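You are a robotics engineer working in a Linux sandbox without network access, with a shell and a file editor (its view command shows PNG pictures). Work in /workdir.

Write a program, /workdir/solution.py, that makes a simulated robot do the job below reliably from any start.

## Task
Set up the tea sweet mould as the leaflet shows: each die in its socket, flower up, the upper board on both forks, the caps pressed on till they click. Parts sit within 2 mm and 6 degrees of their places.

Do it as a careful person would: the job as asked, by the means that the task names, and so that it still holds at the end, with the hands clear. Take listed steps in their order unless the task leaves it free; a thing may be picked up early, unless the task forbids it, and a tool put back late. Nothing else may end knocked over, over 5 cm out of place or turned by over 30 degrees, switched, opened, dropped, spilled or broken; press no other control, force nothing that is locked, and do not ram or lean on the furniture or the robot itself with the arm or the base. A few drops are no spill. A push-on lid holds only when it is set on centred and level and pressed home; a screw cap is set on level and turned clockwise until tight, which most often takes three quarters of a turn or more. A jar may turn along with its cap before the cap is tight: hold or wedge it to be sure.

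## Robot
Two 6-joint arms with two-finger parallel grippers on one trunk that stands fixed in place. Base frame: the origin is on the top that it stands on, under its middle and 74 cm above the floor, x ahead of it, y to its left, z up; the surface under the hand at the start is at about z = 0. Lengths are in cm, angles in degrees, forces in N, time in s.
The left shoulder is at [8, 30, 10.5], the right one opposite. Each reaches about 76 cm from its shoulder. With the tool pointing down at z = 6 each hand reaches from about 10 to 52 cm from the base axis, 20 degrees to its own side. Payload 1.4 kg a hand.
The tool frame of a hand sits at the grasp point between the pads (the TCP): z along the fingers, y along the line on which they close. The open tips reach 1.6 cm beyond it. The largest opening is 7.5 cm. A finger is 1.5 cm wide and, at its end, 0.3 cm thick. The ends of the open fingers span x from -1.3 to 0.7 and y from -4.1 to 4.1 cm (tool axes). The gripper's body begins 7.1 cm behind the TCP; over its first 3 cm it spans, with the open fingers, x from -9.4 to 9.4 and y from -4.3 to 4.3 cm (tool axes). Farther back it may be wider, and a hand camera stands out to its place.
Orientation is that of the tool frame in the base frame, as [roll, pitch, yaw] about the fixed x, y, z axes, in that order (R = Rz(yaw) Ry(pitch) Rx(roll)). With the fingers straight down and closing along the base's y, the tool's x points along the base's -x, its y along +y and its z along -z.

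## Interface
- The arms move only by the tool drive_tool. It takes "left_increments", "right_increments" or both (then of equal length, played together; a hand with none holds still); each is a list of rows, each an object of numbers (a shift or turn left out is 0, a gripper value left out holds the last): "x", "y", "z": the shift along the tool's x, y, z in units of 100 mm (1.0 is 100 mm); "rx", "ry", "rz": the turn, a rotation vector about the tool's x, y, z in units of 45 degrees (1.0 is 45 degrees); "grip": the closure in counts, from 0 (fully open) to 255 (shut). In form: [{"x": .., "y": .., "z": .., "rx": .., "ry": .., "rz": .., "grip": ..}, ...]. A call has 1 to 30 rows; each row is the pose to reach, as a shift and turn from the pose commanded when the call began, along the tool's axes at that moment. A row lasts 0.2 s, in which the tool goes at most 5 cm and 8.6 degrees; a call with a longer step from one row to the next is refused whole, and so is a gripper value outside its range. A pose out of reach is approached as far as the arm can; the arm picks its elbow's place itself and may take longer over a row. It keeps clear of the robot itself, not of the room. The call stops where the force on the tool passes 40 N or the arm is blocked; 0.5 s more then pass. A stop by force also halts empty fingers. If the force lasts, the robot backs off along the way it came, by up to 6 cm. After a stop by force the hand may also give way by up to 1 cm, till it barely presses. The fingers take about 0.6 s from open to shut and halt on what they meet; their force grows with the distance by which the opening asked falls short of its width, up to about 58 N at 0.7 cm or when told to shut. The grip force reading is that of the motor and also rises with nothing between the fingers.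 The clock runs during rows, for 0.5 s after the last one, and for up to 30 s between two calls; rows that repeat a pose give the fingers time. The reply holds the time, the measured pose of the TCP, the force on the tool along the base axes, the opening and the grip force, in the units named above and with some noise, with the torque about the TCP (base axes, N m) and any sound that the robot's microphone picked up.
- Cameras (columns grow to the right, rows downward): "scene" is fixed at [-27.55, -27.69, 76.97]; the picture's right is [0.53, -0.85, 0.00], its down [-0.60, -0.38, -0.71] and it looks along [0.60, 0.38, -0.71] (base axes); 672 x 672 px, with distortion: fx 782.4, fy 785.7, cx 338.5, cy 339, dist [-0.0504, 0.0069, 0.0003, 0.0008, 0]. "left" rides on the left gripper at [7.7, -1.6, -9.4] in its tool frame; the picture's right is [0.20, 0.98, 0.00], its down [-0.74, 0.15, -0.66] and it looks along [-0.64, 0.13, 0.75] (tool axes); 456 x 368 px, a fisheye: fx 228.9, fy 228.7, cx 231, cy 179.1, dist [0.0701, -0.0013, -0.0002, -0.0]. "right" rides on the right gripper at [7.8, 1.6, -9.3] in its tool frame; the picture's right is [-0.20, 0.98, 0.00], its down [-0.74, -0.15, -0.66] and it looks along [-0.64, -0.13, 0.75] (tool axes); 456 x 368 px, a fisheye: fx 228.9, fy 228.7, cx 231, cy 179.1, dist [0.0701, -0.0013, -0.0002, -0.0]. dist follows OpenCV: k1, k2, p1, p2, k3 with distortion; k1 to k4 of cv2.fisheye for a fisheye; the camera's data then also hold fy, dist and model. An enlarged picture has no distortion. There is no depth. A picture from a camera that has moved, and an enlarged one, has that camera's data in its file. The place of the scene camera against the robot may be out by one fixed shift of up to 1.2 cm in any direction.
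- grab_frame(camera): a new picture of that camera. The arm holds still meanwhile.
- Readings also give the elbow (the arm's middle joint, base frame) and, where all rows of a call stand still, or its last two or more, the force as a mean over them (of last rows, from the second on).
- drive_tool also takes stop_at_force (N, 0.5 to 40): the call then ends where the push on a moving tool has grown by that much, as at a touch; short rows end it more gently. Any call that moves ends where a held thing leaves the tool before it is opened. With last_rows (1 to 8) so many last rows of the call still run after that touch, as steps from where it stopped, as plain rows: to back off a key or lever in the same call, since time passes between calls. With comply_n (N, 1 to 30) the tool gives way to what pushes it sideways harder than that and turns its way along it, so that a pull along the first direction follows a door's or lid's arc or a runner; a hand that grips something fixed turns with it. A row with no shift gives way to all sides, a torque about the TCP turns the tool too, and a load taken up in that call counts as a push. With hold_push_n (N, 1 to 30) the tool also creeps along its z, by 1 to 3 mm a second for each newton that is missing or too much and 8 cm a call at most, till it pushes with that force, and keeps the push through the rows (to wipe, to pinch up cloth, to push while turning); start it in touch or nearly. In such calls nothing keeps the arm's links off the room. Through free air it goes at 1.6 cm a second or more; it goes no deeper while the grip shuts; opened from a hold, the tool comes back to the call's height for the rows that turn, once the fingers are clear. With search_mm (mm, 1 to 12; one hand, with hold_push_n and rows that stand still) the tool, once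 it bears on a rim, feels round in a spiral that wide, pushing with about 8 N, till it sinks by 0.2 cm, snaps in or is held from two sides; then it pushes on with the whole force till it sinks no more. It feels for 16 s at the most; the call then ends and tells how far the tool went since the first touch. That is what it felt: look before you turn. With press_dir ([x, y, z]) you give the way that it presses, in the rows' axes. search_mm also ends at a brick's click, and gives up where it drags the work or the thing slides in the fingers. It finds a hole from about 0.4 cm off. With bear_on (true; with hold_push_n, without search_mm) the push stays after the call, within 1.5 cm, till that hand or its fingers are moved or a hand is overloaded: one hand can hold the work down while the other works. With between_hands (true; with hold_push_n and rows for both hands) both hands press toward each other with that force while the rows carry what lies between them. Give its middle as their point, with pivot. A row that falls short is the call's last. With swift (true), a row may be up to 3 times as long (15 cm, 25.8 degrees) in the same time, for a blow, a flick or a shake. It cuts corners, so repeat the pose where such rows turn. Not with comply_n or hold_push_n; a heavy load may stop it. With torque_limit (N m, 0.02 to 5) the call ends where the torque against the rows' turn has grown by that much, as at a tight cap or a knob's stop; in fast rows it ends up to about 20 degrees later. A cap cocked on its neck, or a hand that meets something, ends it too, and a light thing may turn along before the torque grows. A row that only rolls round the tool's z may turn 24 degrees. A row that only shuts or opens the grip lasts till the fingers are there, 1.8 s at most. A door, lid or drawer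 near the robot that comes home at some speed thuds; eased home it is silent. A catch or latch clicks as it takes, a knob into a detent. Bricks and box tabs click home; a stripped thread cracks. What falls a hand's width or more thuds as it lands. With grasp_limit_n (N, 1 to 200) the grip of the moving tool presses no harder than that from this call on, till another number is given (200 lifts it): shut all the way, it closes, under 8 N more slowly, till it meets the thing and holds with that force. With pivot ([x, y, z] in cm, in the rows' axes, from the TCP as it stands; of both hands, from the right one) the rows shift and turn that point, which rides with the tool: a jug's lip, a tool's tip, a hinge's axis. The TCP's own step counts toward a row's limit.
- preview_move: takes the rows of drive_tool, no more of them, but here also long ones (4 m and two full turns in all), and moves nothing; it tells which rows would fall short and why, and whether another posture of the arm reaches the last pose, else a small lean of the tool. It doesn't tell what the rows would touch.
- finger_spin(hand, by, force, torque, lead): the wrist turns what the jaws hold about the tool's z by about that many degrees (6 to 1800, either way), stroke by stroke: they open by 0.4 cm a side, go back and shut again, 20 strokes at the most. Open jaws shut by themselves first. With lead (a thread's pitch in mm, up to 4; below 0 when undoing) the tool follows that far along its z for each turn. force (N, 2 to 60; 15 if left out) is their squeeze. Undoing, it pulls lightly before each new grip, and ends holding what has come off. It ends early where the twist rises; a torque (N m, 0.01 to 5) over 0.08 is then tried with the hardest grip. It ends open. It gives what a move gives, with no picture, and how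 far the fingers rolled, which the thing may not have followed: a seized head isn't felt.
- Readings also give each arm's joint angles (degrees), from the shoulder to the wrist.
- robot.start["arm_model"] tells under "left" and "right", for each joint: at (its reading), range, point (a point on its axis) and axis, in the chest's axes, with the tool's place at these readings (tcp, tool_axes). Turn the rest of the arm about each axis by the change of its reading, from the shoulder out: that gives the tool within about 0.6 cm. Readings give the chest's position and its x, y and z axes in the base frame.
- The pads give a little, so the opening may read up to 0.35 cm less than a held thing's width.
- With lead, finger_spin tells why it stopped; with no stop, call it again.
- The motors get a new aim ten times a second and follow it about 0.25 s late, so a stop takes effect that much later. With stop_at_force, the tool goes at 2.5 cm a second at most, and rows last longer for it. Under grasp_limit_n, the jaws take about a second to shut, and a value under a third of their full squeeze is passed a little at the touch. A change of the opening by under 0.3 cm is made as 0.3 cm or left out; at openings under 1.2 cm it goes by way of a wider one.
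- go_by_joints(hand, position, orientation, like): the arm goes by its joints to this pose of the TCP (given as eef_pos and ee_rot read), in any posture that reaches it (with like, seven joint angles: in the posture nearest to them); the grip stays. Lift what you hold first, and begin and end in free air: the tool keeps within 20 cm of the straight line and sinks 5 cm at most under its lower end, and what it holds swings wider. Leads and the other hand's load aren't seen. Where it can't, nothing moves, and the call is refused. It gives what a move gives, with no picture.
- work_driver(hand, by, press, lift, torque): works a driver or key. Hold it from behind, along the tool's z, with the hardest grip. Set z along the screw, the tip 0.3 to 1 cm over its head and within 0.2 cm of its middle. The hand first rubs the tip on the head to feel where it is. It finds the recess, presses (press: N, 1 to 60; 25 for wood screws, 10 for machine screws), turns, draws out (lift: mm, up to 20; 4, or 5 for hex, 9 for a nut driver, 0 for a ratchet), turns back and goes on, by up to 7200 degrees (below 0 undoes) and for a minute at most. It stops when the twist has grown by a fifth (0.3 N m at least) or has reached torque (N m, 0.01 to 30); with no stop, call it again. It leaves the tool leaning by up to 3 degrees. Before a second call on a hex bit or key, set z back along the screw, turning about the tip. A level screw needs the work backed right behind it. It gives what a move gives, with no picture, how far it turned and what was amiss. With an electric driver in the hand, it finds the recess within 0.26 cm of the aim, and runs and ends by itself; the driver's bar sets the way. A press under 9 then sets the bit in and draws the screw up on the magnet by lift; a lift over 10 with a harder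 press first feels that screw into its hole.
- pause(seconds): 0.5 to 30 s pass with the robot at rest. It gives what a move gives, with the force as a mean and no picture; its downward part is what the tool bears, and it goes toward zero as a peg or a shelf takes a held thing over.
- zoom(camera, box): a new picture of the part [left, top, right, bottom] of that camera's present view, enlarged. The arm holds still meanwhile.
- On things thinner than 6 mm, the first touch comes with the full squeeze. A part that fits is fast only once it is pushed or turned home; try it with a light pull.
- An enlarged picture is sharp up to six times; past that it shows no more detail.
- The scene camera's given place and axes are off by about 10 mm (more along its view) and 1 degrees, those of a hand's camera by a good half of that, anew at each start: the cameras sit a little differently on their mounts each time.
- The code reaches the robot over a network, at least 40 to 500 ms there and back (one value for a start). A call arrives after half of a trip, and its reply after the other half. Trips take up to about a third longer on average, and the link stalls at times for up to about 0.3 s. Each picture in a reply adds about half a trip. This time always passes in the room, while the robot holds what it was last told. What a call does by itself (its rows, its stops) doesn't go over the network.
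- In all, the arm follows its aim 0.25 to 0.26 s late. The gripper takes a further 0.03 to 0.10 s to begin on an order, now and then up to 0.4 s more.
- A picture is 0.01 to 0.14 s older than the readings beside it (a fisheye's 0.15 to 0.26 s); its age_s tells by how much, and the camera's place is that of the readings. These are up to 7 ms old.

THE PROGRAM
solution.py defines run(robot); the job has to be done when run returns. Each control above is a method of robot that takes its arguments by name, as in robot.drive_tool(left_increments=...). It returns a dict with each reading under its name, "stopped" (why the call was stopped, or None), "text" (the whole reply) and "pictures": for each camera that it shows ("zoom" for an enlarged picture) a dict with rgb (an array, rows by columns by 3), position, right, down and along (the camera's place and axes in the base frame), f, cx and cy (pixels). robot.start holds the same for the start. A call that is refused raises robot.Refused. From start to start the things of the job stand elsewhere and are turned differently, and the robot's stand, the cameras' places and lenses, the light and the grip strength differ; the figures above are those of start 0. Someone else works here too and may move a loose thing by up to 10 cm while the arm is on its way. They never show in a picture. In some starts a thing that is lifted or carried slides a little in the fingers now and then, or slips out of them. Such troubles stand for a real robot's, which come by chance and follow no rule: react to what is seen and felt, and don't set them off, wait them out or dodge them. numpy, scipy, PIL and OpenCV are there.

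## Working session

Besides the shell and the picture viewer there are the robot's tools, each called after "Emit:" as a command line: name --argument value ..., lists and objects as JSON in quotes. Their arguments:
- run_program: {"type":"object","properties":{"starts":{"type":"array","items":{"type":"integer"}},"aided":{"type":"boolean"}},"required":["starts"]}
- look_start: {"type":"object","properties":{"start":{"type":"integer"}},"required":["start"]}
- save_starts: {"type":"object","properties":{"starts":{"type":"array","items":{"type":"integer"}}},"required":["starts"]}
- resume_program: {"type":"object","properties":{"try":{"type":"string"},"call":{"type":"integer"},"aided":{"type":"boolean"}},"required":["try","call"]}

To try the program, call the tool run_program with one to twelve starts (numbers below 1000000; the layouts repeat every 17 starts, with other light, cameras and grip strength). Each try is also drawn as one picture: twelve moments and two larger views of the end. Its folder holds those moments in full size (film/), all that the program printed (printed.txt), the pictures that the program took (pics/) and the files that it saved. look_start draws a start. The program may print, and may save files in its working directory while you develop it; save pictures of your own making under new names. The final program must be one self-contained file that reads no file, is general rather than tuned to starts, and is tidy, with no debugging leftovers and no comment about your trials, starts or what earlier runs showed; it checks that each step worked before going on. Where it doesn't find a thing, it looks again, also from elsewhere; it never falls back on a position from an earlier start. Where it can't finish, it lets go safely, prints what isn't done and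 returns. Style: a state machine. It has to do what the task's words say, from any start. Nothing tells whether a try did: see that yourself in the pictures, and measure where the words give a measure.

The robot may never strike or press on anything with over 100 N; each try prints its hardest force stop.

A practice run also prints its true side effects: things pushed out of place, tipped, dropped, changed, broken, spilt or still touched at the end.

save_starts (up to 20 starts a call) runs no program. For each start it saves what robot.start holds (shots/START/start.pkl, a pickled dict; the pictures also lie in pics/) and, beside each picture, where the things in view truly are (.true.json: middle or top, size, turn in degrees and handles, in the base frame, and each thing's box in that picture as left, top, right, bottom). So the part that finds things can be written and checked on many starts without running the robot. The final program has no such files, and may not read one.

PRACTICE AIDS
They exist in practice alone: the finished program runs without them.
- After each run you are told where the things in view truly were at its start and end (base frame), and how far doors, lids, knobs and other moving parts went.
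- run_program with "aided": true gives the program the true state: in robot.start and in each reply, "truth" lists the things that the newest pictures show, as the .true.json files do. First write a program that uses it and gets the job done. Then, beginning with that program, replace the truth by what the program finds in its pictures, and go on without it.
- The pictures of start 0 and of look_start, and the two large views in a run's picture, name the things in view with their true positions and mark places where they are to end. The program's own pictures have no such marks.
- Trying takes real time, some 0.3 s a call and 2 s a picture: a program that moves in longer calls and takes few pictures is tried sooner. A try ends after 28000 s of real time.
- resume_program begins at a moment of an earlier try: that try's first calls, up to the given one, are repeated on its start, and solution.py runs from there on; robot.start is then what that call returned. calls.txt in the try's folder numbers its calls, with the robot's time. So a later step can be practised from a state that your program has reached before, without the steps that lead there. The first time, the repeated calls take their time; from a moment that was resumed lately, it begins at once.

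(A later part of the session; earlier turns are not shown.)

```bash
cd /workdir && cat parts/e_world.py
```

```text
# ---------------------------------------------------------------- seeing

SURE_FIT, CLEAR_FIT, GOOD_FIT, BAD_FIT = 0.8, 0.7, 0.55, 0.4
UNLIKELY = 4.5  # standard deviations
NEAR = 14
LEAST_AREA = {'white': 150, 'wood': 25, 'yellow': 2.0, 'red': 1.2}  # of a patch that may be a thing


def read_pose(reply, hand):
    return pose(reply[hand + '_eef_pos'], Rotation.from_euler('xyz', reply[hand + '_ee_rot'], True).as_matrix())


def level_doubt(T, shifts, degrees):
    """The doubt of a thing at T that may have slid and turned on a level surface."""
    return spread((shifts, shifts, 0.02), (0.1, 0.1, degrees), pose(rotation=T[:3, :3].T))


class Thing:
    def __init__(self, name, kind):
        self.name, self.kind, self.shape = name, kind, SHAPES[kind]
        self.known = False
        self.seat = None  # the place on the mould where it has been seen to sit
        self.clicked = False
        self.may_have_fallen = False
        self.failures = []  # the hands and joint readings at which work on it went wrong
        self.impasses = 0  # how often no move was found for it


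class View:
    """A camera's whole picture."""

    def __init__(self, camera, data):
        self.camera, self.frame, self.picture = camera, camera + ' camera', Picture(data)
        self.enlarged = []
        self.seen = set()


class World:
    """What the robot knows of itself and the things, and the looking that keeps it up to date."""

    def __init__(self, robot):
        self.robot = robot
        self.belief, self.random = Belief(), np.random.default_rng(0)
        self.leaflet, self.lower = Thing('leaflet', 'leaflet'), Thing('lower board', 'lower')
        self.upper = Thing('upper board', 'upper')
        self.things = [self.leaflet, self.lower, self.upper]
        self.things += [Thing(f'{kind} die', kind) for kind in DIES]
        self.things += [Thing(f'{kind} {number}', kind) for kind in ('fork', 'cap') for number in (1, 2)]
        self.gap = {}
        self.puzzles = []  # spots where something showed that couldn't be told
        cameras = {name: Picture(data).pose for name, data in robot.start['pictures'].items()}
        self.belief.set('scene camera', cameras['scene'], spread((0.9, 0.9, 1.3), 0.9))
        for hand in HANDS:
            tool = read_pose(robot.start, hand)
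            self.belief.add_arm(hand, solve_joints(hand, tool))
            self.belief.set(hand + ' camera', inv(tool) @ cameras[hand], spread(0.7, 0.4), hand)
        self.read(robot.start)

    def read(self, reply):
        for hand in HANDS:
            self.belief.move(hand, solve_joints(hand, read_pose(reply, hand)))
            self.gap[hand] = reply[hand + '_finger_gap']

    def pose(self, thing):
        return self.belief.pose(thing.name)

    def travelled(self, thing, T):
        """How far the thing is, at most, from where it would be at T."""
        return norm(apply(self.pose(thing) - T, thing.shape.skin)).max()

    def holder(self, thing):
        parent = self.belief.parent.get(thing.name)
        return parent if thing.known and parent in HANDS else None

    def laden(self, hand):
        return any(self.holder(thing) == hand for thing in self.things)

    def loose(self):
        return [thing for thing in self.things if thing.known and not thing.seat and not self.holder(thing)]

    def robot_bodies(self, postures):
        """The robot's bodies with their poses. Of the arms, only those count whose joint readings are given."""
        bodies = [(MAST, np.eye(4))] + [(ARM_FOOT, pose(arm_base(hand))) for hand in HANDS]
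        for hand, q in postures.items():
            links = self.belief.links(hand, q)
            bodies += [*zip(LINKS, links), (gripper_body(round(self.gap[hand], 1)), links[-1])]
        return bodies

    def parts(self, thing):
        """The things that are seated on this one."""
        return [part for part in self.things if part.seat and thing is self.lower]

    def look_of(self, thing):
        parts = [(part.shape, self.belief.pose(part.name, thing.name)) for part in self.parts(thing)]
        return Assembly(thing.shape, parts) if parts else thing.shape

    def blockers(self, frame=None, skip=None, hands=HANDS):
        """The solids of the robot and of the things, in a frame."""
        back = inv(self.belief.pose(frame))
        margin = 1.0 if frame == 'scene camera' else 0.1
        solids = [solid for body, T in self.robot_bodies({hand: self.belief.readings[hand] for hand in hands})
                  for solid in place_solids(body.solids, back @ T, margin)]
        others = [thing for thing in self.things if thing not in (skip, *self.parts(skip))]
        return solids + self._solids(frame, others, -0.03)

    def _solids(self, frame, things, margin):
        return [solid for thing in things if thing.known and (self.lower.known or not thing.seat)
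                for solid in place_solids(thing.shape.solids, self.belief.pose(thing.name, frame), margin)]

    def grab(self, camera):
        return View(camera, self.robot.grab_frame(camera=camera)['pictures'][camera])

    def enlarge(self, view, points):
        """A list with an enlarged picture of these points of the camera's frame; empty if they are out of view."""
        pixels, size = view.picture.pixels(points), view.picture.size
        pixels = pixels[view.picture.shows(pixels, -10)]
        if not len(pixels):
            return []
        half = np.clip(0.6 * np.ptp(pixels, axis=0).max() + 6, size[0] / 12, size[1] / 2)
        middle = np.clip((pixels.min(0) + pixels.max(0)) / 2, half, size - half)
        reply = self.robot.zoom(camera=view.camera, box=[int(v) for v in np.r_[middle - half, middle + half]])
        return [Picture(reply['pictures']['zoom'], view.picture.table_colour)]

    def see_fingers(self, hand):
        """Finds where the hand's camera sits, from the fingers in its picture."""
        view, shape = self.grab(hand), fingers_shape(self.gap[hand])
        guess = self.belief.pose(hand, view.frame)
        pictures = [view.picture] + self.enlarge(view, apply(guess, shape.edges[:, 0]))
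        fit = Fit(shape, pictures, guess, self.belief.doubt(hand, view.frame)).search(0.25).refine()
        note('fingers', hand, fit=fit)  # dev
        if fit.quality > GOOD_FIT:
            self.belief.measure(hand, view.frame, fit, spread(0.02, 1.0))
        return fit.quality > GOOD_FIT

    def track(self, thing, view, closely=False):
        """Corrects the belief by what the view shows of a known thing.

        Gives True if it is seen, False if it should show but doesn't, and None if the view can't tell.
        """
        name, shape, belief = thing.name, self.look_of(thing), self.belief
        guess, doubt = belief.pose(name, view.frame), belief.doubt(name, view.frame)
        blockers = self.blockers(view.frame, thing)
        alike = [other for other in self.things if other is not thing and other.shape.colour == shape.colour]
        backdrop = self._solids(view.frame, alike, 0.05)
        points = shape.visible(guess, blockers)[0]
        if view.picture.shows(view.picture.pixels(points)).sum() * shape.spacing < 1.8 * shape.radius:
            return None
        pictures = (self.enlarge(view, points) if closely else view.enlarged) + [view.picture]
        setting = blockers, backdrop, 0.0 if shape.colour == 'yellow' else 0.5
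        vague = np.trace(doubt[:3, :3]) + np.trace(doubt[3:, 3:]) * shape.radius ** 2 / 3 > 0.35 ** 2
        doubt = doubt + spread(0.05, 6 / shape.radius)

        def unexpected(fit):
            return belief.surprise(name, view.frame, fit) > UNLIKELY

        def merit(fit):
            return min(fit.quality, BAD_FIT) if fit.quality < CLEAR_FIT and unexpected(fit) else fit.quality

        def improved(fit, shifts, swing):
            wider = Fit(shape, pictures, guess, doubt + self._stirred(thing, shifts, swing), *setting)
            return wider if merit(wider.search(0.4).refine()) > merit(fit) - 0.01 else fit

        best = Fit(shape, pictures, guess, doubt, *setting).refine()
        best = improved(best, 0, 0) if vague else best
        if best.quality < CLEAR_FIT or unexpected(best):
            if not closely and not view.enlarged:
                return self.track(thing, view, closely=True)
            note('  first', name, view.camera, fit=best)  # dev
            for stir in ((0.5, 0.05), (0.4, 0.4), (0.8, 0.7)):
                best = improved(best, *stir)
                if best.quality > SURE_FIT:
                    break
        note('track', name, view.camera, belief.surprise(name, view.frame, best), fit=best)  # dev
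        if merit(best) < GOOD_FIT:
            plain = best.sharpness * shape.radius > 18 and best.expected > 3 * shape.radius
            return False if plain and best.quality < BAD_FIT else None
        if unexpected(best):
            note('  MOVED', name)  # dev
            belief.loosen(name, self._stirred(thing, 0.8, 0.7))
        belief.measure(name, view.frame, best, spread(0.5, 3) * (thing is self.leaflet))
        view.seen.add(thing)
        return True

    def _stirred(self, thing, shifts, swing):
        """The doubt of a thing that may have shifted by so much, and turned so that its ends swung by so much."""
        degrees = swing / thing.shape.radius / DEG
        if self.belief.parent[thing.name]:
            return spread(shifts, degrees + 5 * swing, pose(thing.shape.middle))
        return level_doubt(self.pose(thing), shifts, degrees)

    def on_table(self, points, margin=0.0):
        """Which of the points are over the table, at the back of which the leaflet stands."""
        x, y, _ = apply(inv(levelled(self.pose(self.leaflet))), points).T
        return (abs(x) < 65 - margin) & (abs(y + 28) < 39 - margin)

    def table_grid(self):
        """Points all over the part of the table that is in reach."""
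        points = np.mgrid[0:76:4, -72:73:4, 1:2].reshape(3, -1).T.astype(float)
        points = points[np.hypot(points[:, 0] - 6, abs(points[:, 1]) - 30) < 68]
        return points[self.on_table(points, 4)] if self.leaflet.known else points

    def unseen(self, view, points):
        """Those of the points that the view doesn't show well."""
        seen = apply(inv(self.belief.pose(view.frame)), points)
        shown = view.picture.shows(view.picture.pixels(seen), 20) & (norm(seen) < view.picture.focal[0] / 5.5)
        return points[~shown | hidden(seen, np.zeros(3), self.blockers(view.frame))]

    def scan(self, view, near=None):
        """Checks the loose things that the view shows, and looks in it for the others; if asked, near a spot only."""
        for thing in sorted(self.loose(), key=lambda thing: thing is not self.lower):
            if thing in view.seen or near is not None and (
                    thing is self.leaflet or norm(apply(self.pose(thing), thing.shape.skin) - near).min() > NEAR):
                continue
            if self.track(thing, view) is False and thing is not self.leaflet:
                note('  GONE', thing.name)  # dev
                thing.known = False
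        for colour in LEAST_AREA:
            if (colour == 'white') == self.leaflet.known:
                continue
            tried = np.zeros(view.picture.size[::-1], bool)
            for _ in range(12):
                sought = [thing for thing in self.things if thing.shape.colour == colour
                          and not (thing in view.seen or thing.seat or self.holder(thing))]
                pixels = self._strange_patch(view, colour, tried, near) if sought else None
                if pixels is None:
                    break
                if not self._identify(view, sought, pixels):
                    tried[pixels[:, 1], pixels[:, 0]] = True

    def _strange_patch(self, view, colour, tried, near):
        """The pixels of the largest patch of a colour that no known thing accounts for."""
        picture, camera = view.picture, self.belief.pose(view.frame)
        mask = cv2.morphologyEx((picture.maps[colour] > 0.5).astype(np.uint8), cv2.MORPH_CLOSE, np.ones((3, 3)))
        pixels = np.argwhere(mask & ~tried)[:, ::-1]
        rays = picture.rays(pixels)
        distance = camera[2, 3] / np.maximum(-rays @ camera[2, :3], 0.2)
        points = rays * distance[:, None]
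        x, y, _ = apply(camera, points).T
        keep = picture.shows(pixels) & (x > -8) & (np.hypot(x - 6, abs(y) - 30) < (110 if colour == 'white' else 78))
        if self.leaflet.known:
            keep &= self.on_table(apply(camera, points), -5)
        if near is not None:
            keep &= np.hypot(x - near[0], y - near[1]) < NEAR
        same = [thing for thing in self.things if thing.shape.colour in (colour, 'white', 'red')]
        bodies = self.robot_bodies(self.belief.readings) if colour == 'white' else []
        if colour == 'yellow' and self.lower.known:
            bodies.append((BRASS_AND_LABEL, self.pose(self.lower)))
        solids = self._solids(view.frame, same, 0.5)
        solids += [solid for body, T in bodies for solid in place_solids(body.solids, inv(camera) @ T, 0.5)]
        keep[keep] = ~hidden(points[keep], np.zeros(3), solids)
        area = np.zeros(mask.shape)
        area[pixels[keep, 1], pixels[keep, 0]] = (distance[keep] / picture.focal[0]) ** 2
        mask = cv2.morphologyEx((area > 0).astype(np.uint8), cv2.MORPH_OPEN, np.ones((5, 5)))
        labels = cv2.connectedComponents(mask)[1]
        areas = np.bincount(labels.ravel(), (area * mask).ravel())
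        return np.argwhere(labels == areas.argmax())[:, ::-1] if areas.max() > LEAST_AREA[colour] else None

    def _identify(self, view, sought, pixels):
        """Tries each kind of thing of its colour on a patch, and takes in the one that fits if it is sought."""
        camera, colour, random = self.belief.pose(view.frame), sought[0].shape.colour, self.random
        small = colour in ('yellow', 'red')
        seeds = random.choice(pixels, 200 if small else 900)
        rays = view.picture.rays(seeds + random.normal(size=seeds.shape) * 0.25 * pixels.std(0)) @ camera[:3, :3].T
        rays /= np.maximum(-rays[:, 2:], 0.1)
        spots = camera[:3, 3] + rays * (camera[2, 3] - 2)
        pictures = [view.picture]
        if colour != 'white':
            pictures = self.enlarge(view, apply(inv(camera), spots + 1.5 * unit(random.normal(size=spots.shape))))
            pictures += [] if small and pictures else [view.picture]
        blockers = self.blockers(view.frame)
        backdrop = self._solids(view.frame, [thing for thing in self.things if thing.shape.colour == colour], 0.05)
        fallen = {thing.kind for thing in sought if thing.may_have_fallen and not thing.known}
        kinds = {thing.kind: self.look_of(thing) for thing in self.things if thing.shape.colour == colour}
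        levels = self._levels(camera[:3, 3], np.median(rays, 0))
        upright = [(kind, np.eye(4)) for kind in kinds]
        otherwise = [(kind, shift(z=level) @ rest) for kind in kinds if kind in fallen
                     for level in levels for rest in SHAPES[kind].rests[0 if level else 1:]]
        results = []
        for ways in (upright, otherwise):
            for kind, rest in ways:
                shape = kinds[kind]
                for T in rough_poses(shape, rest, pictures[-1], camera, rays):
                    self.belief.set('candidate', T, level_doubt(T, 0.2 + shape.radius / 15, 30 / shape.radius + 1))
                    guess = self.belief.pose('candidate', view.frame)
                    height_doubt = T[2, :3] @ self.belief.doubt('candidate', view.frame)[:3, :3] @ T[2, :3]
                    sight = np.r_[inv(guess)[:3, 3] / camera[2, 3], 0, 0, 0]
                    doubt = self.belief.doubt('candidate') + spread(0.1, 1.0) + height_doubt * np.outer(sight, sight)
                    fit = Fit(shape, pictures, guess, doubt, blockers, backdrop, 0.4 * (colour == 'wood'))
                    fit.search(2 * shape.spacing, 500).refine()
                    results.append((fit.quality + 0.2 * fit.paint - 0.08 * (rest[2, 2] < 0.9), fit, kind, T))
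            if not results:
                return False
            score, fit, kind, T = max(results, key=lambda result: result[0])
            if fit.quality > SURE_FIT + 0.05:
                break
        rival = max((result[0] for result in results if result[2] != kind), default=0)
        note('identify', kind, view.camera, 'rival', rival, T[:3, 3], yaw_of(T) / DEG, tilt_of(T) / DEG, fit=fit)  # dev
        found = camera @ fit.pose
        distances = {thing: norm(self.pose(thing)[:2, 3] - found[:2, 3]) if thing.known else 3
                     for thing in sought if thing.kind == kind and (fit.quality > SURE_FIT or not thing.known)}
        if fit.quality < GOOD_FIT + 0.1 * small or score < rival + 0.05 or fit.expected < 2.2 * fit.shape.radius \
                or min(distances.values(), default=NEAR) >= NEAR:
            self.puzzles.append(np.median(spots, 0))
            return False
        thing = min(distances, key=distances.get)
        T = pose(np.r_[found[:2, 3], T[2, 3]]) @ turn('z', yaw_of(found @ inv(T))) @ pose(rotation=T[:3, :3])
        self.belief.set(thing.name, T, level_doubt(T, 5, 20) + (spread(0.5, 3) if thing is self.leaflet else 0))
        self.belief.measure(thing.name, view.frame, fit)
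        thing.known = True
        view.seen.add(thing)
        return True

    def _levels(self, eye, ray):
        """The heights of the surfaces that a thing seen along a ray may lie on. The ray falls by 1."""
        levels = [0.0]
        for board in self.things:
            if board.known and board.shape.colour == 'wood' and not self.holder(board):
                T = self.pose(board)
                top = T[2, 3] + board.shape.height
                spot = apply(inv(T), eye + ray * (eye[2] - top - 1.3))
                if (abs(spot[:2]) < board.shape.outline.max(0) + 1.5).all():
                    levels += [top, SOCKET_FLOOR] if board is self.lower else [top]
        return levels
```

```bash
cd /workdir && cat parts/c_vision.py; cat dev/t9.py
```

```text
# ---------------------------------------------------------------- pictures

def sample(image, pixels):
    pixels = pixels.astype(np.float32)
    return cv2.remap(image, pixels[..., 0], pixels[..., 1], cv2.INTER_LINEAR, borderMode=cv2.BORDER_REPLICATE)


def paper_map(grey, light):
    """How much each pixel looks like printed paper: grey, near fine dark print, and as light as the ground of that."""
    ground = cv2.morphologyEx(light, cv2.MORPH_CLOSE, np.ones((7, 7)))
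    ink = (ground - light > 0.35) & (ground > -0.1) & (cv2.blur(grey, (15, 15)) > 0.6)
    ink &= cv2.blur(ink.astype(np.float32), (71, 71)) > 0.025
    if not ink.any():
        return 0 * grey
    near = [cv2.dilate(ink.astype(np.uint8), np.ones((size, size))) for size in (15, 221)]
    return grey * near[1] * ramp(light - np.percentile(light[near[0] > 0], 75), -0.4, -0.05).astype(np.float32)


class Picture:
    """A picture with its lens, and maps of the parts' colours, judged against the table's."""

    def __init__(self, data, table_colour=None):
        self.pose = pose(data['position'], Rotation.from_matrix(
            np.array([data['right'], data['down'], data['along']]).T).as_matrix())
        self.focal = np.array([data['f'], data.get('fy', data['f'])])
        self.centre = np.array([data['cx'], data['cy']])
        self.fisheye = data.get('model') == 'fisheye'
        self.distortion = data.get('dist', (0, 0))
        self.size = np.array(data['rgb'].shape[1::-1])
        self.rgb = cv2.GaussianBlur(data['rgb'].astype(np.float32), (0, 0), 0.8)
        logs = np.log(self.rgb + 6)
        tint = logs[..., :2] - logs[..., 1:]
        if table_colour is None:
            likely = (abs(tint[..., 0] - 0.27) < 0.18) & (tint[..., 1] < tint[..., 0] - 0.06) & (logs[..., 1] > 4)
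            table_colour = np.median(np.dstack([tint, logs[..., 1]])[likely], 0) if likely.sum() > 500 \
                else np.array([0.23, 0.07, 4.8])
        self.table_colour = table_colour
        red, yellow = (tint - table_colour[:2]).astype(np.float32).transpose(2, 0, 1)
        light = (logs[..., 1] - table_colour[2]).astype(np.float32)
        self.maps = {
            'yellow': ramp(yellow - 0.6 * np.maximum(red, 0), 0.08, 0.22) * ramp(red, 0.42, 0.25)
            * ramp(light, -1.9, -1.4),
            'wood': ramp(red + 0.3 * yellow, 0.15, 0.4) * ramp(red, 0.12, 0.25) * ramp(light, -0.1, -0.5),
            'red': ramp(red - 1.2 * yellow, 0.4, 0.7) * ramp(light + 2 * red, -1.4, -0.8),
            'white': paper_map(ramp(red, -0.06, -0.12) * ramp(yellow, 0.16, 0.08), light),
            'black': ramp(red, 0.1, -0.05) * ramp(light, -0.5, -0.9),
            'light': logs.mean(2),
        }

    def silhouettes(self, shape, distance):
        """The map of the colour of a shape at this distance, with the patches of paint on it filled in."""
        size = 2 * int(0.45 * self.focal[0] / max(distance, 5)) + 1 if PAINT in shape.kinds else 1
        return cv2.morphologyEx(self.maps[shape.colour], cv2.MORPH_CLOSE, np.ones((size, size)))

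    def pixels(self, points):
        """Where points of the camera's frame show."""
        off_axis = np.maximum(np.hypot(points[..., 0], points[..., 1]), 1e-9)
        if self.fisheye:
            r = np.arctan2(off_axis, points[..., 2])
        else:
            r = np.minimum(off_axis / np.maximum(points[..., 2], 1e-3), 20)
        r = r * (1 + self.distortion[0] * r ** 2 + self.distortion[1] * r ** 4)
        return self.centre + self.focal * points[..., :2] * (r / off_axis)[..., None]

    def rays(self, pixels):
        flat = (np.asarray(pixels, float) - self.centre) / self.focal
        r = bent = np.linalg.norm(flat, axis=-1, keepdims=True)
        for _ in range(6):
            r = bent / (1 + self.distortion[0] * r ** 2 + self.distortion[1] * r ** 4)
        angle = r if self.fisheye else np.arctan(r)
        return np.concatenate([unit(flat) * np.sin(angle), np.cos(angle)], -1)

    def shows(self, pixels, border=3):
        inside = ((pixels > border) & (pixels < self.size - 1 - border)).all(-1)
        if self.fisheye:
            inside &= np.linalg.norm(pixels - self.centre, axis=-1) < 1.12 * self.focal[0] - border
        return inside

    def pixel_motion(self, points, pivot):
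        """How the points' pixels move (N x 2 x 6) with a small shift and turn in the pivot's frame."""
        here = self.pixels(points)
        lens = np.stack([self.pixels(points + 1e-4 * axis) - here for axis in pivot[:3, :3].T], -1) / 1e-4
        return np.concatenate([lens, np.cross(apply(inv(pivot), points)[:, None], lens)], -1)


class Fit:
    """The pose of a shape in a camera's frame, found in pictures that were all taken from one place.

    The doubt is the covariance of the guess, in the shape's own frame. The lenience is the trust in an outline at
    which gloss or shade hides the shape's colour.
    """

    def __init__(self, shape, pictures, guess, doubt, blockers=(), backdrop=(), lenience=0.0):
        self.shape, self.pictures, self.guess = shape, pictures, guess
        self.blockers, self.backdrop, self.lenience = blockers, backdrop, lenience
        self.doubt = doubt + spread(0.003, 0.01)
        self.stiffness = inv(self.doubt)
        self.offset = np.zeros(6)
        self.overlap = self.quality = self.paint = self.sharpness = self.expected = 0.0
        self.held_back, self.error = np.zeros(6), self.doubt

    @property
    def pose(self):
        return self.guess @ from_twist(self.offset)

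    def miss(self, expected):
        """The twist from an expected pose to the one that the pictures give without the pull of the guess."""
        return twist(inv(expected) @ self.pose) + self.held_back

    def _edges(self):
        return self.shape.visible(self.pose, self.blockers, self.backdrop)

    def _step(self, change):
        self.offset = twist(from_twist(self.offset) @ from_twist(change))

    def search(self, tolerance, count=1200):
        """A random search for the pose at which the outline parts the shape's colour from the rest."""
        picture = self.pictures[-1]
        colour, light = picture.silhouettes(self.shape, norm(self.guess[:3, 3])), picture.maps['light']
        random = np.random.default_rng(0)
        trials = random.normal(size=(count, 6)) @ np.linalg.cholesky(self.doubt).T
        for width in tolerance * np.array([1.5, 1.2, 0.9, 0.6, 0.4]):
            points, _, across, kinds = self._edges()
            usable = np.flatnonzero((kinds <= RIM) & picture.shows(picture.pixels(points)))
            if len(usable) < 8:
                break
            usable = random.permutation(usable)[:220]
            points, across, rim = points[usable], across[usable], kinds[usable] == RIM
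            here = picture.pixels(points)
            outward = picture.pixels(points + width * across) - here
            motion = picture.pixel_motion(points, self.pose)
            trials[0] = 0
            moved = here + (trials @ motion.reshape(-1, 6).T).reshape(len(trials), -1, 2)
            score = np.maximum(sample(colour, moved - outward) - sample(colour, moved + outward), 0)
            if rim.any():
                at, out = moved[:, rim], 0.7 * outward[rim]
                score[:, rim] = ramp(sample(light, at + out) - sample(light, at - out), 0.05, 0.35) \
                    * sample(colour, at + out)
            offsets = self.offset + trials
            score = score.mean(1) - 0.004 * (offsets @ self.stiffness * offsets).sum(1)
            best = trials[np.argsort(-score)[:max(4, len(trials) // 40)]]
            self.overlap = score.max()
            self._step(best[0])
            effect = np.einsum('ni,nij->nj', outward / (outward ** 2).sum(1, keepdims=True), motion)
            scatter = inv(8 * effect.T @ effect / len(effect) + 4 * self.stiffness)
            trials = (best - best[0])[random.integers(len(best), size=count // 2)] \
                + random.normal(size=(count // 2, 6)) @ np.linalg.cholesky(scatter).T
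        return self

    def _match(self, picture, edges, reach):
        """For each edge point: its motion across the edge, and the three likeliest steps in colour near it."""
        keep = picture.shows(picture.pixels(edges[0]), 4)
        points, along, across, kinds = (part[keep] for part in edges)
        if not len(points):
            return None
        here = picture.pixels(points)
        tangent = unit(picture.pixels(points + 0.01 * along) - here)
        normal = tangent[:, ::-1] * [1, -1]
        scale = ((picture.pixels(points + 0.01 * across) - here) * normal).sum(1) / 0.01
        normal *= np.sign(scale)[:, None]
        scale = abs(scale)
        half = int(np.clip(reach * np.median(scale), 2, 30)) + 4
        steps = np.arange(-half, half + 1.0)
        line = here[:, None] + normal[:, None] * steps[:, None]
        profile = sum(sample(picture.rgb, line + tangent[:, None] * s) for s in (-1.3, 0, 1.3)) / 3
        change = profile[:, 2:] - profile[:, :-2]
        size = np.linalg.norm(change, axis=2)
        before, peak, after = size[:, 1:-3], size[:, 2:-2], size[:, 3:-1]
        strength = ((peak >= before) & (peak > after)) * ramp(peak, 2.5, 6 + 0.12 * profile[:, 3:-3].mean(2))
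        colour = sample(picture.maps[self.shape.colour], line)
        inside, outside = colour[:, :-6], colour[:, 6:]
        brighter = change[:, 2:-2].sum(2) > 0
        strength *= np.choose(kinds[:, None], [np.maximum(ramp(inside - outside, 0.05, 0.5), self.lenience),
                                               np.where(brighter, 1, 0.5) * ramp(outside + self.lenience, -0.2, 0.5),
                                               brighter * ramp(peak, 8, 25), 0.6, 0.7])
        where = steps[3:-3] + 0.5 * (after - before) / np.maximum(2 * peak - before - after, 1e-6)
        top = np.argsort(-strength * (1 - 0.3 * abs(steps[3:-3]) / half), axis=1)[:, :3]
        motion = np.einsum('ni,nij->nj', normal, picture.pixel_motion(points, self.pose))
        return (motion, np.clip(np.take_along_axis(where, top, 1), -half, half),
                np.take_along_axis(strength, top, 1), scale, kinds, normal)

    def refine(self, reaches=(0.35, 0.18, 0.08)):
        """Pulls the shape's edges onto the edges in the pictures, and judges the outcome."""
        for reach in reaches:
            edges = self._edges()
            found = [match for match in (self._match(p, edges, reach) for p in self.pictures) if match]
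            if not found:
                return self
            motion, where, strength, scale, kinds, normal = (np.concatenate(part) for part in zip(*found))
            change = np.zeros(6)
            for share in (0.7, 0.55, 0.45, 0.35, 0.3, 0.25):
                blur = np.hypot(share * reach * scale, 0.6)
                miss = where - (motion @ change)[:, None]
                trust = strength * np.exp(-0.5 * (miss / blur[:, None]) ** 2)
                weight = trust / (trust.sum(1, keepdims=True) + 0.25) / blur[:, None] ** 2 / 3
                information = motion.T @ (motion * weight.sum(1)[:, None])
                change += np.linalg.solve(information + self.stiffness,
                                          motion.T @ (weight * miss).sum(1) - self.stiffness @ (self.offset + change))
            pull = self.stiffness @ (self.offset + change)
            self._step(change)

        hit = (strength * (abs(miss) < np.hypot(0.36 * self.shape.spacing * scale, 0.9)[:, None])).max(1) > 0.3
        sure = (kinds != DETAIL) & ((kinds != PAINT) | (scale > 14))
        length = np.clip(scale / np.percentile(scale, 70), 0.2, 1)
        every, matched = (normal.T * (length * which) @ normal for which in (sure, sure & hit))
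        worst_way = np.linalg.eigvals(np.linalg.solve(every + 3 * np.eye(2), matched + np.eye(2))).real.min()
        self.quality = (worst_way + np.trace(matched) / (np.trace(every) + 5)) / 2
        self.paint = hit[kinds == PAINT].sum() / ((kinds == PAINT).sum() + 5)
        self.expected = max((match[4] != DETAIL).sum() for match in found) * self.shape.spacing
        self.sharpness = np.percentile(scale, 85)

        error = inv(information + inv(spread(3, 30)))
        self.held_back = error @ pull
        middle = edges[0].mean(0)
        size = 2.5 * norm(edges[0].std(0)) + 0.1
        depth = np.r_[middle @ self.pose[:3, :3], 0, 0, 0] * (0.02 + 0.5 / self.sharpness) / size
        self.error = 4 * error + np.outer(depth, depth) + spread(0.015, 2.5 / size, pose(apply(inv(self.pose), middle)))
        return self


def rough_poses(shape, rest, picture, camera, rays):
    """The likeliest poses of a shape that lies in one way, with its middle on one of the rays, which fall by 1."""
    middle = apply(rest, shape.middle)
    spots = camera[:3, 3] + rays * (camera[2, 3] - middle[2]) - middle
    centre = np.median(spots, 0)
    period = 2 * math.pi / (len(shape.symmetries) if abs(rest[2, 2]) > 0.9 else 1)
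    width, colour = 0.25 + shape.radius / 25, picture.silhouettes(shape, norm(centre - camera[:3, 3]))
    found = []
    for yaw in np.linspace(0, period, math.ceil(period * shape.radius / width / 2), endpoint=False):
        T = turn('z', yaw) @ rest
        points, _, across, kinds = shape.visible(inv(camera) @ pose(centre) @ T)
        outline = np.flatnonzero(kinds == BODY)
        outline = outline[::len(outline) // 70 + 1]
        if len(outline) < 8:
            return []
        moved = points[outline] + ((spots - centre) @ camera[:3, :3])[:, None]
        inner, outer = (picture.pixels(moved + step * across[outline]) for step in (-width, width))
        score = (np.maximum(sample(colour, inner) - sample(colour, outer), 0) * picture.shows(outer)).mean(1)
        found.append((score.max(), pose(spots[score.argmax()]) @ T))
    found.sort(key=lambda pair: -pair[0])
    best = [T for score, T in found[:3] if score > 0.75 * found[0][0]] or [found[0][1]]
    return best + [pose(T[:3, 3] + T[:3, :3] @ shape.middle) @ turn('z', math.pi) @ pose(rotation=T[:3, :3])
                   @ pose(-shape.middle) for T in best[:2] if period > 6]


from rf import *
def contrast(f,T):
    p=f.pictures[0]; c=[]
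    for ys in ((-.35,0,.35),(-1.3,-1,1,1.3)):
        X=apply(T,[(x,y,1.6) for x in np.linspace(-2.7,-1.3,8) for y in ys]); u=p.pixels(X); ok=p.shows(u)&~hidden(X,np.zeros(3),f.blockers)
        if ok.sum()<6: return np.nan
        u=u[ok].round().astype(int); c.append(np.median(np.log(p.rgb[u[:,1],u[:,0]]+6),0))
    return norm(c[0]-c[1])
for d in sorted(glob.glob('../runs/020*')):
    L=load(d[8:]); out=[]
    for r in L['refit']:
        if re.search('(track|identify) fork.* q0.[5-9]',r['line']):
            a=redo(L,{**r,'guess':r['pose']}); out.append((contrast(a,a.pose),contrast(a,a.pose@turn('z',math.pi)),a.sharpness,r['line'].split()[0]+r['line'].split()[2][0]))
    good=[o for o in out if o[0]+o[1]>0]
    print(d[-7:],len(out),len(good),' '.join('%s:%.0f/%.0f'%(o[3],100*o[0],100*o[1])+'*'*int(o[2]<25) for o in good if o[1]>.6*o[0]),'med',np.median([o[:2] for o in good],0))
```

```bash
cd /workdir && cat parts/g_arm.py; grep -n "def parked" -A8 parts/*.py; cat parts/d_belief.py | sed -n 1,142p | grep -n "def \|\"\"\""
```

```text
# ---------------------------------------------------------------- moving

LAG = np.array([0.11, 0.2, 0.2, 0.16, 0.17, 0.16]) * DEG  # by which friction holds a joint behind its command
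STIFFNESS = np.array([80, 80, 80, 10, 10, 10]) * 100  # of the joints, in N cm a radian
MOST_LEAD = np.array([1, 2, 2, 4, 4, 3]) * DEG


class Setback(Exception):
    """A step didn't work out."""


def subdivided(path):
    return np.vstack([np.linspace(a, b, 12) for a, b in zip(path, path[1:])])


class Arm:
    def __init__(self, world, hand):
        self.world, self.belief, self.hand = world, world.belief, hand
        self.command = read_pose(world.robot.start, hand)
        self.goal = self.q  # the readings at which the last move was to end
        self.side = np.zeros(6)  # the way in which each joint was last driven
        self.lead = np.zeros(6)  # by which the command runs ahead to bear the load
        self.clicked = False  # whether a click has been heard since the fingers last moved
        self.adrift = True  # whether the robot's commanded pose may differ from ours

    @property
    def q(self):
        return self.belief.readings[self.hand]

    @property
    def tool(self):
        return self.belief.pose(self.hand)

    def _send(self, commands, gaps=None):
        rows = []
        for i, command in enumerate(commands):
            step = twist(inv(self.command) @ command) / np.repeat((10, 45 * DEG), 3)
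            rows.append(dict(zip(('x', 'y', 'z', 'rx', 'ry', 'rz'), map(float, step))))
            if gaps is not None:
                rows[-1]['grip'] = round(255 * float(np.clip(1 - gaps[i] / OPEN, 0, 1)))
        reply = self.world.robot.drive_tool(**{self.hand + '_increments': rows})
        self.world.read(reply)
        self.clicked |= bool(re.search('snap|click', str(reply.get('heard'))))
        short = [re.match(r'row (\d+)', str(text)) for key, text in reply.items() if 'out of reach' in key]
        self.command = commands[int(short[0][1]) - 1 if any(short) else -1]
        if reply['stopped']:
            self.command = read_pose(reply, self.hand)
        if reply['stopped'] or short:
            self.adrift = True
            raise Setback(reply['stopped'] or 'a pose was out of reach')

    def _play(self, path):
        """Commands these joint angles, one in a row, with rows put in where a step is too long."""
        low, high = joint_limits(self.hand)
        poses = tool_pose(self.hand, np.clip(path, low + DEG / 2, high - DEG / 2))
        commands = []
        for before, after in zip([self.command, *poses], poses):
            step = twist(inv(before) @ after)
            count = int(max(norm(step[:3]) / 4.8, norm(step[3:]) / (8.3 * DEG))) + 1
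            commands += [blend(before, after, (row + 1) / count) for row in range(count)]
        for start in range(0, len(commands), 30):
            self._send(commands[start:start + 30])

    def anchor(self):
        """Makes the pose that the robot holds for commanded agree with ours again. Needs free air."""
        angles = Rotation.from_matrix(self.command[:3, :3]).as_euler('xyz', True)
        try:
            self.world.read(self.world.robot.go_by_joints(
                hand=self.hand, position=self.command[:3, 3].tolist(), orientation=angles.tolist()))
            self.adrift = False
        except self.world.robot.Refused:
            self.command = tool_pose(self.hand, self.q + LAG * self.side + self.lead)

    def follow(self, path, pace):
        """Passes the joint readings of the path, by at most the pace in a row, allowing for friction and load."""
        path = subdivided(path)
        tools = tool_pose(self.hand, path)
        steps = np.maximum(norm(np.diff(tools[:, :3, 3], axis=0)), 30 * norm(rotvec(inv(tools[:-1]) @ tools[1:])))
        way = np.r_[0, np.cumsum(steps + 1e-9)]
        time = np.linspace(0, 1, math.ceil(1.5 * way[-1] / pace) + 2)
        share = time - np.sin(2 * math.pi * time) / (4 * math.pi)
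        path = np.array([np.interp(share * way[-1], way, angles) for angles in path.T]).T
        commands = []
        for before, q, done in zip(path, path[1:], share[1:]):
            self.side = np.clip(self.side + (q - before) / (0.04 * DEG), -1, 1)
            commands.append(q + LAG * self.side + self.lead)
        self.goal = path[-1]
        self._play(commands + commands[-1:])

    def learn(self):
        """Takes in by how much the last move, in free air, fell short. A small miss is mostly chance."""
        miss = norm((tool_pose(self.hand, self.goal) - tool_pose(self.hand, self.q))[:3, 3])
        gain = 0.35 + 0.6 * ramp(miss, 0.25, 0.6)
        self.lead = np.clip(self.lead + gain * (self.goal - self.q), -MOST_LEAD, MOST_LEAD)
        self.goal = self.q

    def cross(self, path, pace=3.8):
        """Follows a path through free air. If it is stopped, other than by a lost load, the arm goes back."""
        try:
            self.follow(path, pace)
        except Setback:
            if self.world.gap[self.hand] > SHUT:
                path = subdivided(path)
                self.follow([self.q, *path[max(norm(path - self.q).argmin() - 1, 0)::-1]], pace / 2)
            raise

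    def travel(self, goal, pace=3.8):
        """Goes round the obstacles to these joint readings."""
        if not joint_room(self.hand, goal) > 0:
            raise Setback('a pose is out of reach')
        if abs(goal - self.q).max() > 1.5 * DEG:
            path = Space(self.world, self.hand).route(goal)
            if path is None:
                raise Setback('no way is free')
            note('travel', self.hand, len(path), goal / DEG)  # dev
            self.cross(path, pace)
        if self.adrift:
            self.anchor()

    def glide(self, tool, pace=1.0):
        """Takes the tool straight to a true pose."""
        start = self.tool
        path = self.belief.joints(self.hand, np.array([blend(start, tool, share) for share in np.linspace(0, 1, 6)]))
        if np.isnan(path).any():
            raise Setback('a pose is out of reach')
        low, high = joint_limits(self.hand)
        self.follow(np.clip(path - path[0] + self.q, low + DEG, high - DEG), pace)

    def lift(self, height, pace=1.0):
        """Takes the tool straight up, or by the shoulder if that is out of reach."""
        tool = shift(z=height) @ self.tool
        if np.isnan(self.belief.joints(self.hand, tool)).any():
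            tool = self.belief.links(self.hand, self.q - (0, height / 55, 0, 0, 0, 0))[-1]
        self.glide(tool, pace)

    def push(self, point, forces, torques=0.0):
        """Leans on a point with these forces and torques (N cm), one in a row. The last stays till the next move."""
        wrenches = np.c_[forces, np.cross(point, forces) + torques]
        self._play(self.q + self.lead + wrenches @ joint_twists(self.hand, self.q) / STIFFNESS)

    def ease(self):
        """Lets what the hand holds rest on its support, under a slight push."""
        self.lead = np.zeros(6)
        self.push(self.tool[:3, 3], [-1.5 * UP] * 2)

    def grip(self, *gaps):
        """Takes the fingers through these openings, one in a row."""
        self._send([self.command] * (len(gaps) + 1), [*gaps, gaps[-1]])
        self.lead, self.clicked = np.zeros(6), False


parts/a_kin.py:139:def parked(hand):
parts/a_kin.py-140-    return np.array([60 * SIDE[hand], -22, 98, 80, 0, 0]) * DEG
parts/a_kin.py-141-
parts/a_kin.py-142-
parts/a_kin.py-143-def link_poses(hand, q):
parts/a_kin.py-144-    """Poses of the shoulder, elbow, forearm's end, wrist and tool at joint angles q."""
parts/a_kin.py-145-    q = np.asarray(q).T
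parts/a_kin.py-146-    shoulder = pose(arm_base(hand)) @ turn('z', q[0]) @ shift(SHOULDER[0], 0, SHOULDER[1]) @ turn('y', q[1])
parts/a_kin.py-147-    elbow = shoulder @ shift(z=UPPER_ARM) @ turn('y', q[2])
10:    """A Kalman filter over the errors of the arms and cameras and the poses of the things.
13:    """
15:    def __init__(self):
20:    def set(self, name, value, doubt, parent=None):
29:    def loosen(self, name, doubt):
32:    def add_arm(self, hand, q):
33:        """Round the posture q, the offsets of the joints turn the tool much more than they shift it."""
44:    def move(self, hand, q):
45:        """Takes in new joint readings. An error that is unusually large also changes with the posture."""
59:    def _slack(self, hand, q):
60:        """By how much the true joint angles exceed the readings q."""
66:    def _drift(self, hand, T):
67:        """The shift of a tool at T that each offset leaves, where the other joints can't make up for them."""
72:    def _root(self, hand, T):
73:        """What takes the arm, with its tool at T, to where it truly is."""
76:    def links(self, hand, q):
77:        """The true link poses at the readings q."""
81:    def joints(self, hand, T):
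82:        """The readings at which the tool truly is at T."""
89:    def _locate(self, name):
90:        """A frame's pose, and the twist in the base frame that each error gives it."""
107:    def pose(self, name, frame=None):
110:    def _effect(self, name, frame):
114:    def doubt(self, name, frame=None):
115:        """The covariance, in its own axes, of one frame's pose in another."""
119:    def attach(self, name, parent, doubt):
120:        """From now on the thing moves with this parent."""
123:    def surprise(self, name, frame, fit):
124:        """By how many standard deviations a measured pose is off the expected one."""
128:    def measure(self, name, frame, fit, extra_error=0.0):
129:        """Takes in a measured pose of one frame in another."""
```

```bash
cd /workdir && cat parts/h_moves.py; sed -n 1,30p parts/a_kin.py; grep -n "^def " parts/a_kin.py
```

```text
# ---------------------------------------------------------------- choosing moves

STEPS = dict.fromkeys(DIES, 2) | {'fork': 3, 'upper': 4, 'cap': 5}  # as the leaflet numbers them


class Seat:
    """A part's place on the lower board, and the shifts from there by which the part comes in.

    The part hovers at the first shift and is lined up at the second. Each further one takes it past an edge.
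    """

    def __init__(self, name, kind, place, way, leeway=0.3):
        self.name, self.kind, self.place, self.way, self.leeway = name, kind, place, np.array(way, float), leeway

    def lifts(self, board):
        """The shifts in the base frame that the hand has to reach, with the lower board at this pose."""
        return self.way[1::-1] @ (board @ self.place)[:3, :3].T

    def misplacement(self, T):
        """How a part at T, in the lower board's frame, is off this place."""
        options = inv(self.place) @ T @ SHAPES[self.kind].symmetries
        return options[np.trace(options, axis1=1, axis2=2).argmax()]

    def foot_shifts(self, T):
        foot = ring(SHAPES[self.kind].outline, 0)
        return apply(self.misplacement(T), foot) - foot

    def misfit(self, T):
        """Under 1 if the part sits in this place."""
        off = twist(self.misplacement(T))
        return max(*abs(off[:3]) / self.leeway, norm(off[3:]) / (12 * DEG), self.foot_shifts(T)[:, 2].max() / 0.36)


SEATS = [Seat(f'{kind} die', kind, shift(die[1], 0, SOCKET_FLOOR), np.outer((4.5, 1.45, -0.25), UP))
         for kind, die in DIES.items()]
SEATS.append(Seat('upper board', 'upper', shift(z=UPPER_Z), np.outer((5.2, 4.1, 2.7, 1.6, -0.25), UP)))
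for end_name, end_turn in (('diamond', turn('z', 0)), ('round', turn('z', math.pi))):
    SEATS.append(Seat(f'fork by the {end_name} die', 'fork', end_turn @ shift(FORK_X, 0, BOARD_TOP),
                      [(0.4, 0, 6.6), (0.4, 0, 5.5), (0.4, 0, 4.3), (0.4, 0, 3.1), (0.05, 0, 0.8), (-0.04, 0, -0.25)],
                      (0.14, 0.3, 0.25)))
    SEATS.append(Seat(f'cap by the {end_name} die', 'cap', end_turn @ shift(POST_X, 0, CAP_Z),
                      np.outer((3.0, 1.45, -0.25), UP)))

PICK_SPARE, RELEASE_SPARE = 1.8, 0.9  # by how much the fingers open wider than a thing
REGRASP_COST = 6.0


class Move:
    """One pick and place: to a seat, or to a pose on the table from where the thing is gripped anew."""

    def __init__(self, cost, thing, hand, grasp, width, target):
        self.cost, self.thing, self.hand, self.grasp, self.width, self.target = cost, thing, hand, grasp, width, target
        self.cameras = [hand]  # those that watch the thing go in


def table_spots(world, thing):
    """Poses, clear of everything, at which a thing may be set down."""
    random, space = world.random, Space(world, HANDS[0], thing)
    rests = thing.shape.rests[:1 + round(tilt_of(world.pose(thing)) / (100 * DEG))]
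    poses = []
    for _ in range(1500):
        x, y, yaw = random.uniform((14, -46, 0), (44, 46, 2 * math.pi))
        T = flat_pose(x, y * random.choice((0.4, 1)), yaw) @ rests[random.integers(len(rests))]
        points = apply(T, thing.shape.skin)
        if world.on_table(points, 6).all() and box_set_distance(points, space.boxes + space.robot_boxes).min() > 3:
            poses.append(T)
            if len(poses) == 60 * len(rests):
                break
    return poses


def plan_move(world, thing, seats, direct=True, regrasp=False):
    """The easiest first move that takes a thing toward one of the seats."""
    shape, now = thing.shape, world.pose(thing)
    tools, widths, costs = (np.array(column) for column in zip(*shape.grasps))
    grasps = shape.symmetries[:, None] @ tools
    spaces = [Space(world, hand, thing) for hand in HANDS]

    def efforts(T, spare, lifts=(HOVER * UP,)):
        """By hand, symmetry and grasp."""
        gaps = np.tile(np.minimum(widths + spare, OPEN), len(grasps))
        return np.array([space.effort((T @ grasps).reshape(-1, 4, 4), gaps, lifts).reshape(grasps.shape[:2])
                         for space in spaces])

    board, targets = world.pose(world.lower), list(seats)
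    onward = 1.5 * np.array([efforts(board @ seat.place, RELEASE_SPARE, seat.lifts(board)).min(1) for seat in seats])
    onward += costs
    if regrasp:
        spots = table_spots(world, thing)
        at_spot = np.array([efforts(T, PICK_SPARE).min(1) for T in spots]).reshape(-1, *onward.shape[1:])
        targets += spots
        for _ in range(3):
            rest_of_way = (at_spot + onward.min(0)).min((1, 2), keepdims=True)
            onward = np.vstack([onward[:len(seats)], at_spot + costs + rest_of_way + REGRASP_COST])
    if not direct:
        onward[:len(seats)] = np.inf
    total = efforts(now, PICK_SPARE) + onward[:, :, None]
    target, hand, symmetry, grasp = np.unravel_index(total.argmin(), total.shape)
    return Move(total.min(), thing, HANDS[hand], grasps[symmetry, grasp], widths[grasp], targets[target])


"""Assembles the tea sweet mould: five dies, two forks, the upper board and two caps.

Lengths are in cm and angles in radians. A pose is a 4 x 4 matrix.
"""
import functools
import math
import re

import cv2
import numpy as np
from scipy.sparse.csgraph import dijkstra
from scipy.spatial import ConvexHull
from scipy.spatial.transform import Rotation

DEG = math.pi / 180


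# ---------------------------------------------------------------- poses

def pose(position=(0, 0, 0), rotation=None):
    T = np.zeros(np.shape(position)[:-1] + (4, 4)) + np.eye(4)
    T[..., :3, 3] = position
    if rotation is not None:
        T[..., :3, :3] = rotation
    return T


def shift(x=0.0, y=0.0, z=0.0):
    return pose((x, y, z))

20:def pose(position=(0, 0, 0), rotation=None):
28:def shift(x=0.0, y=0.0, z=0.0):
32:def turn(axis, angle):
42:def flat_pose(x, y, yaw, z=0.0):
46:def inv(T):
50:def apply(T, points):
56:def rotvec(R):
60:def rotmat(vector):
64:def twist(T):
69:def from_twist(x):
73:def adjoint(T):
79:def spread(shifts, degrees, frame=np.eye(4)):
85:def blend(A, B, share):
90:def yaw_of(T):
94:def levelled(T):
98:def tilt_of(T):
102:def wrap(angle, period=2 * math.pi):
106:def norm(vectors):
110:def unit(vectors):
114:def ramp(values, low, high):
130:def arm_base(hand):
134:def joint_limits(hand):
139:def parked(hand):
143:def link_poses(hand, q):
153:def tool_pose(hand, q):
157:def joint_twists(hand, q):
164:def solve_joints(hand, T):
```

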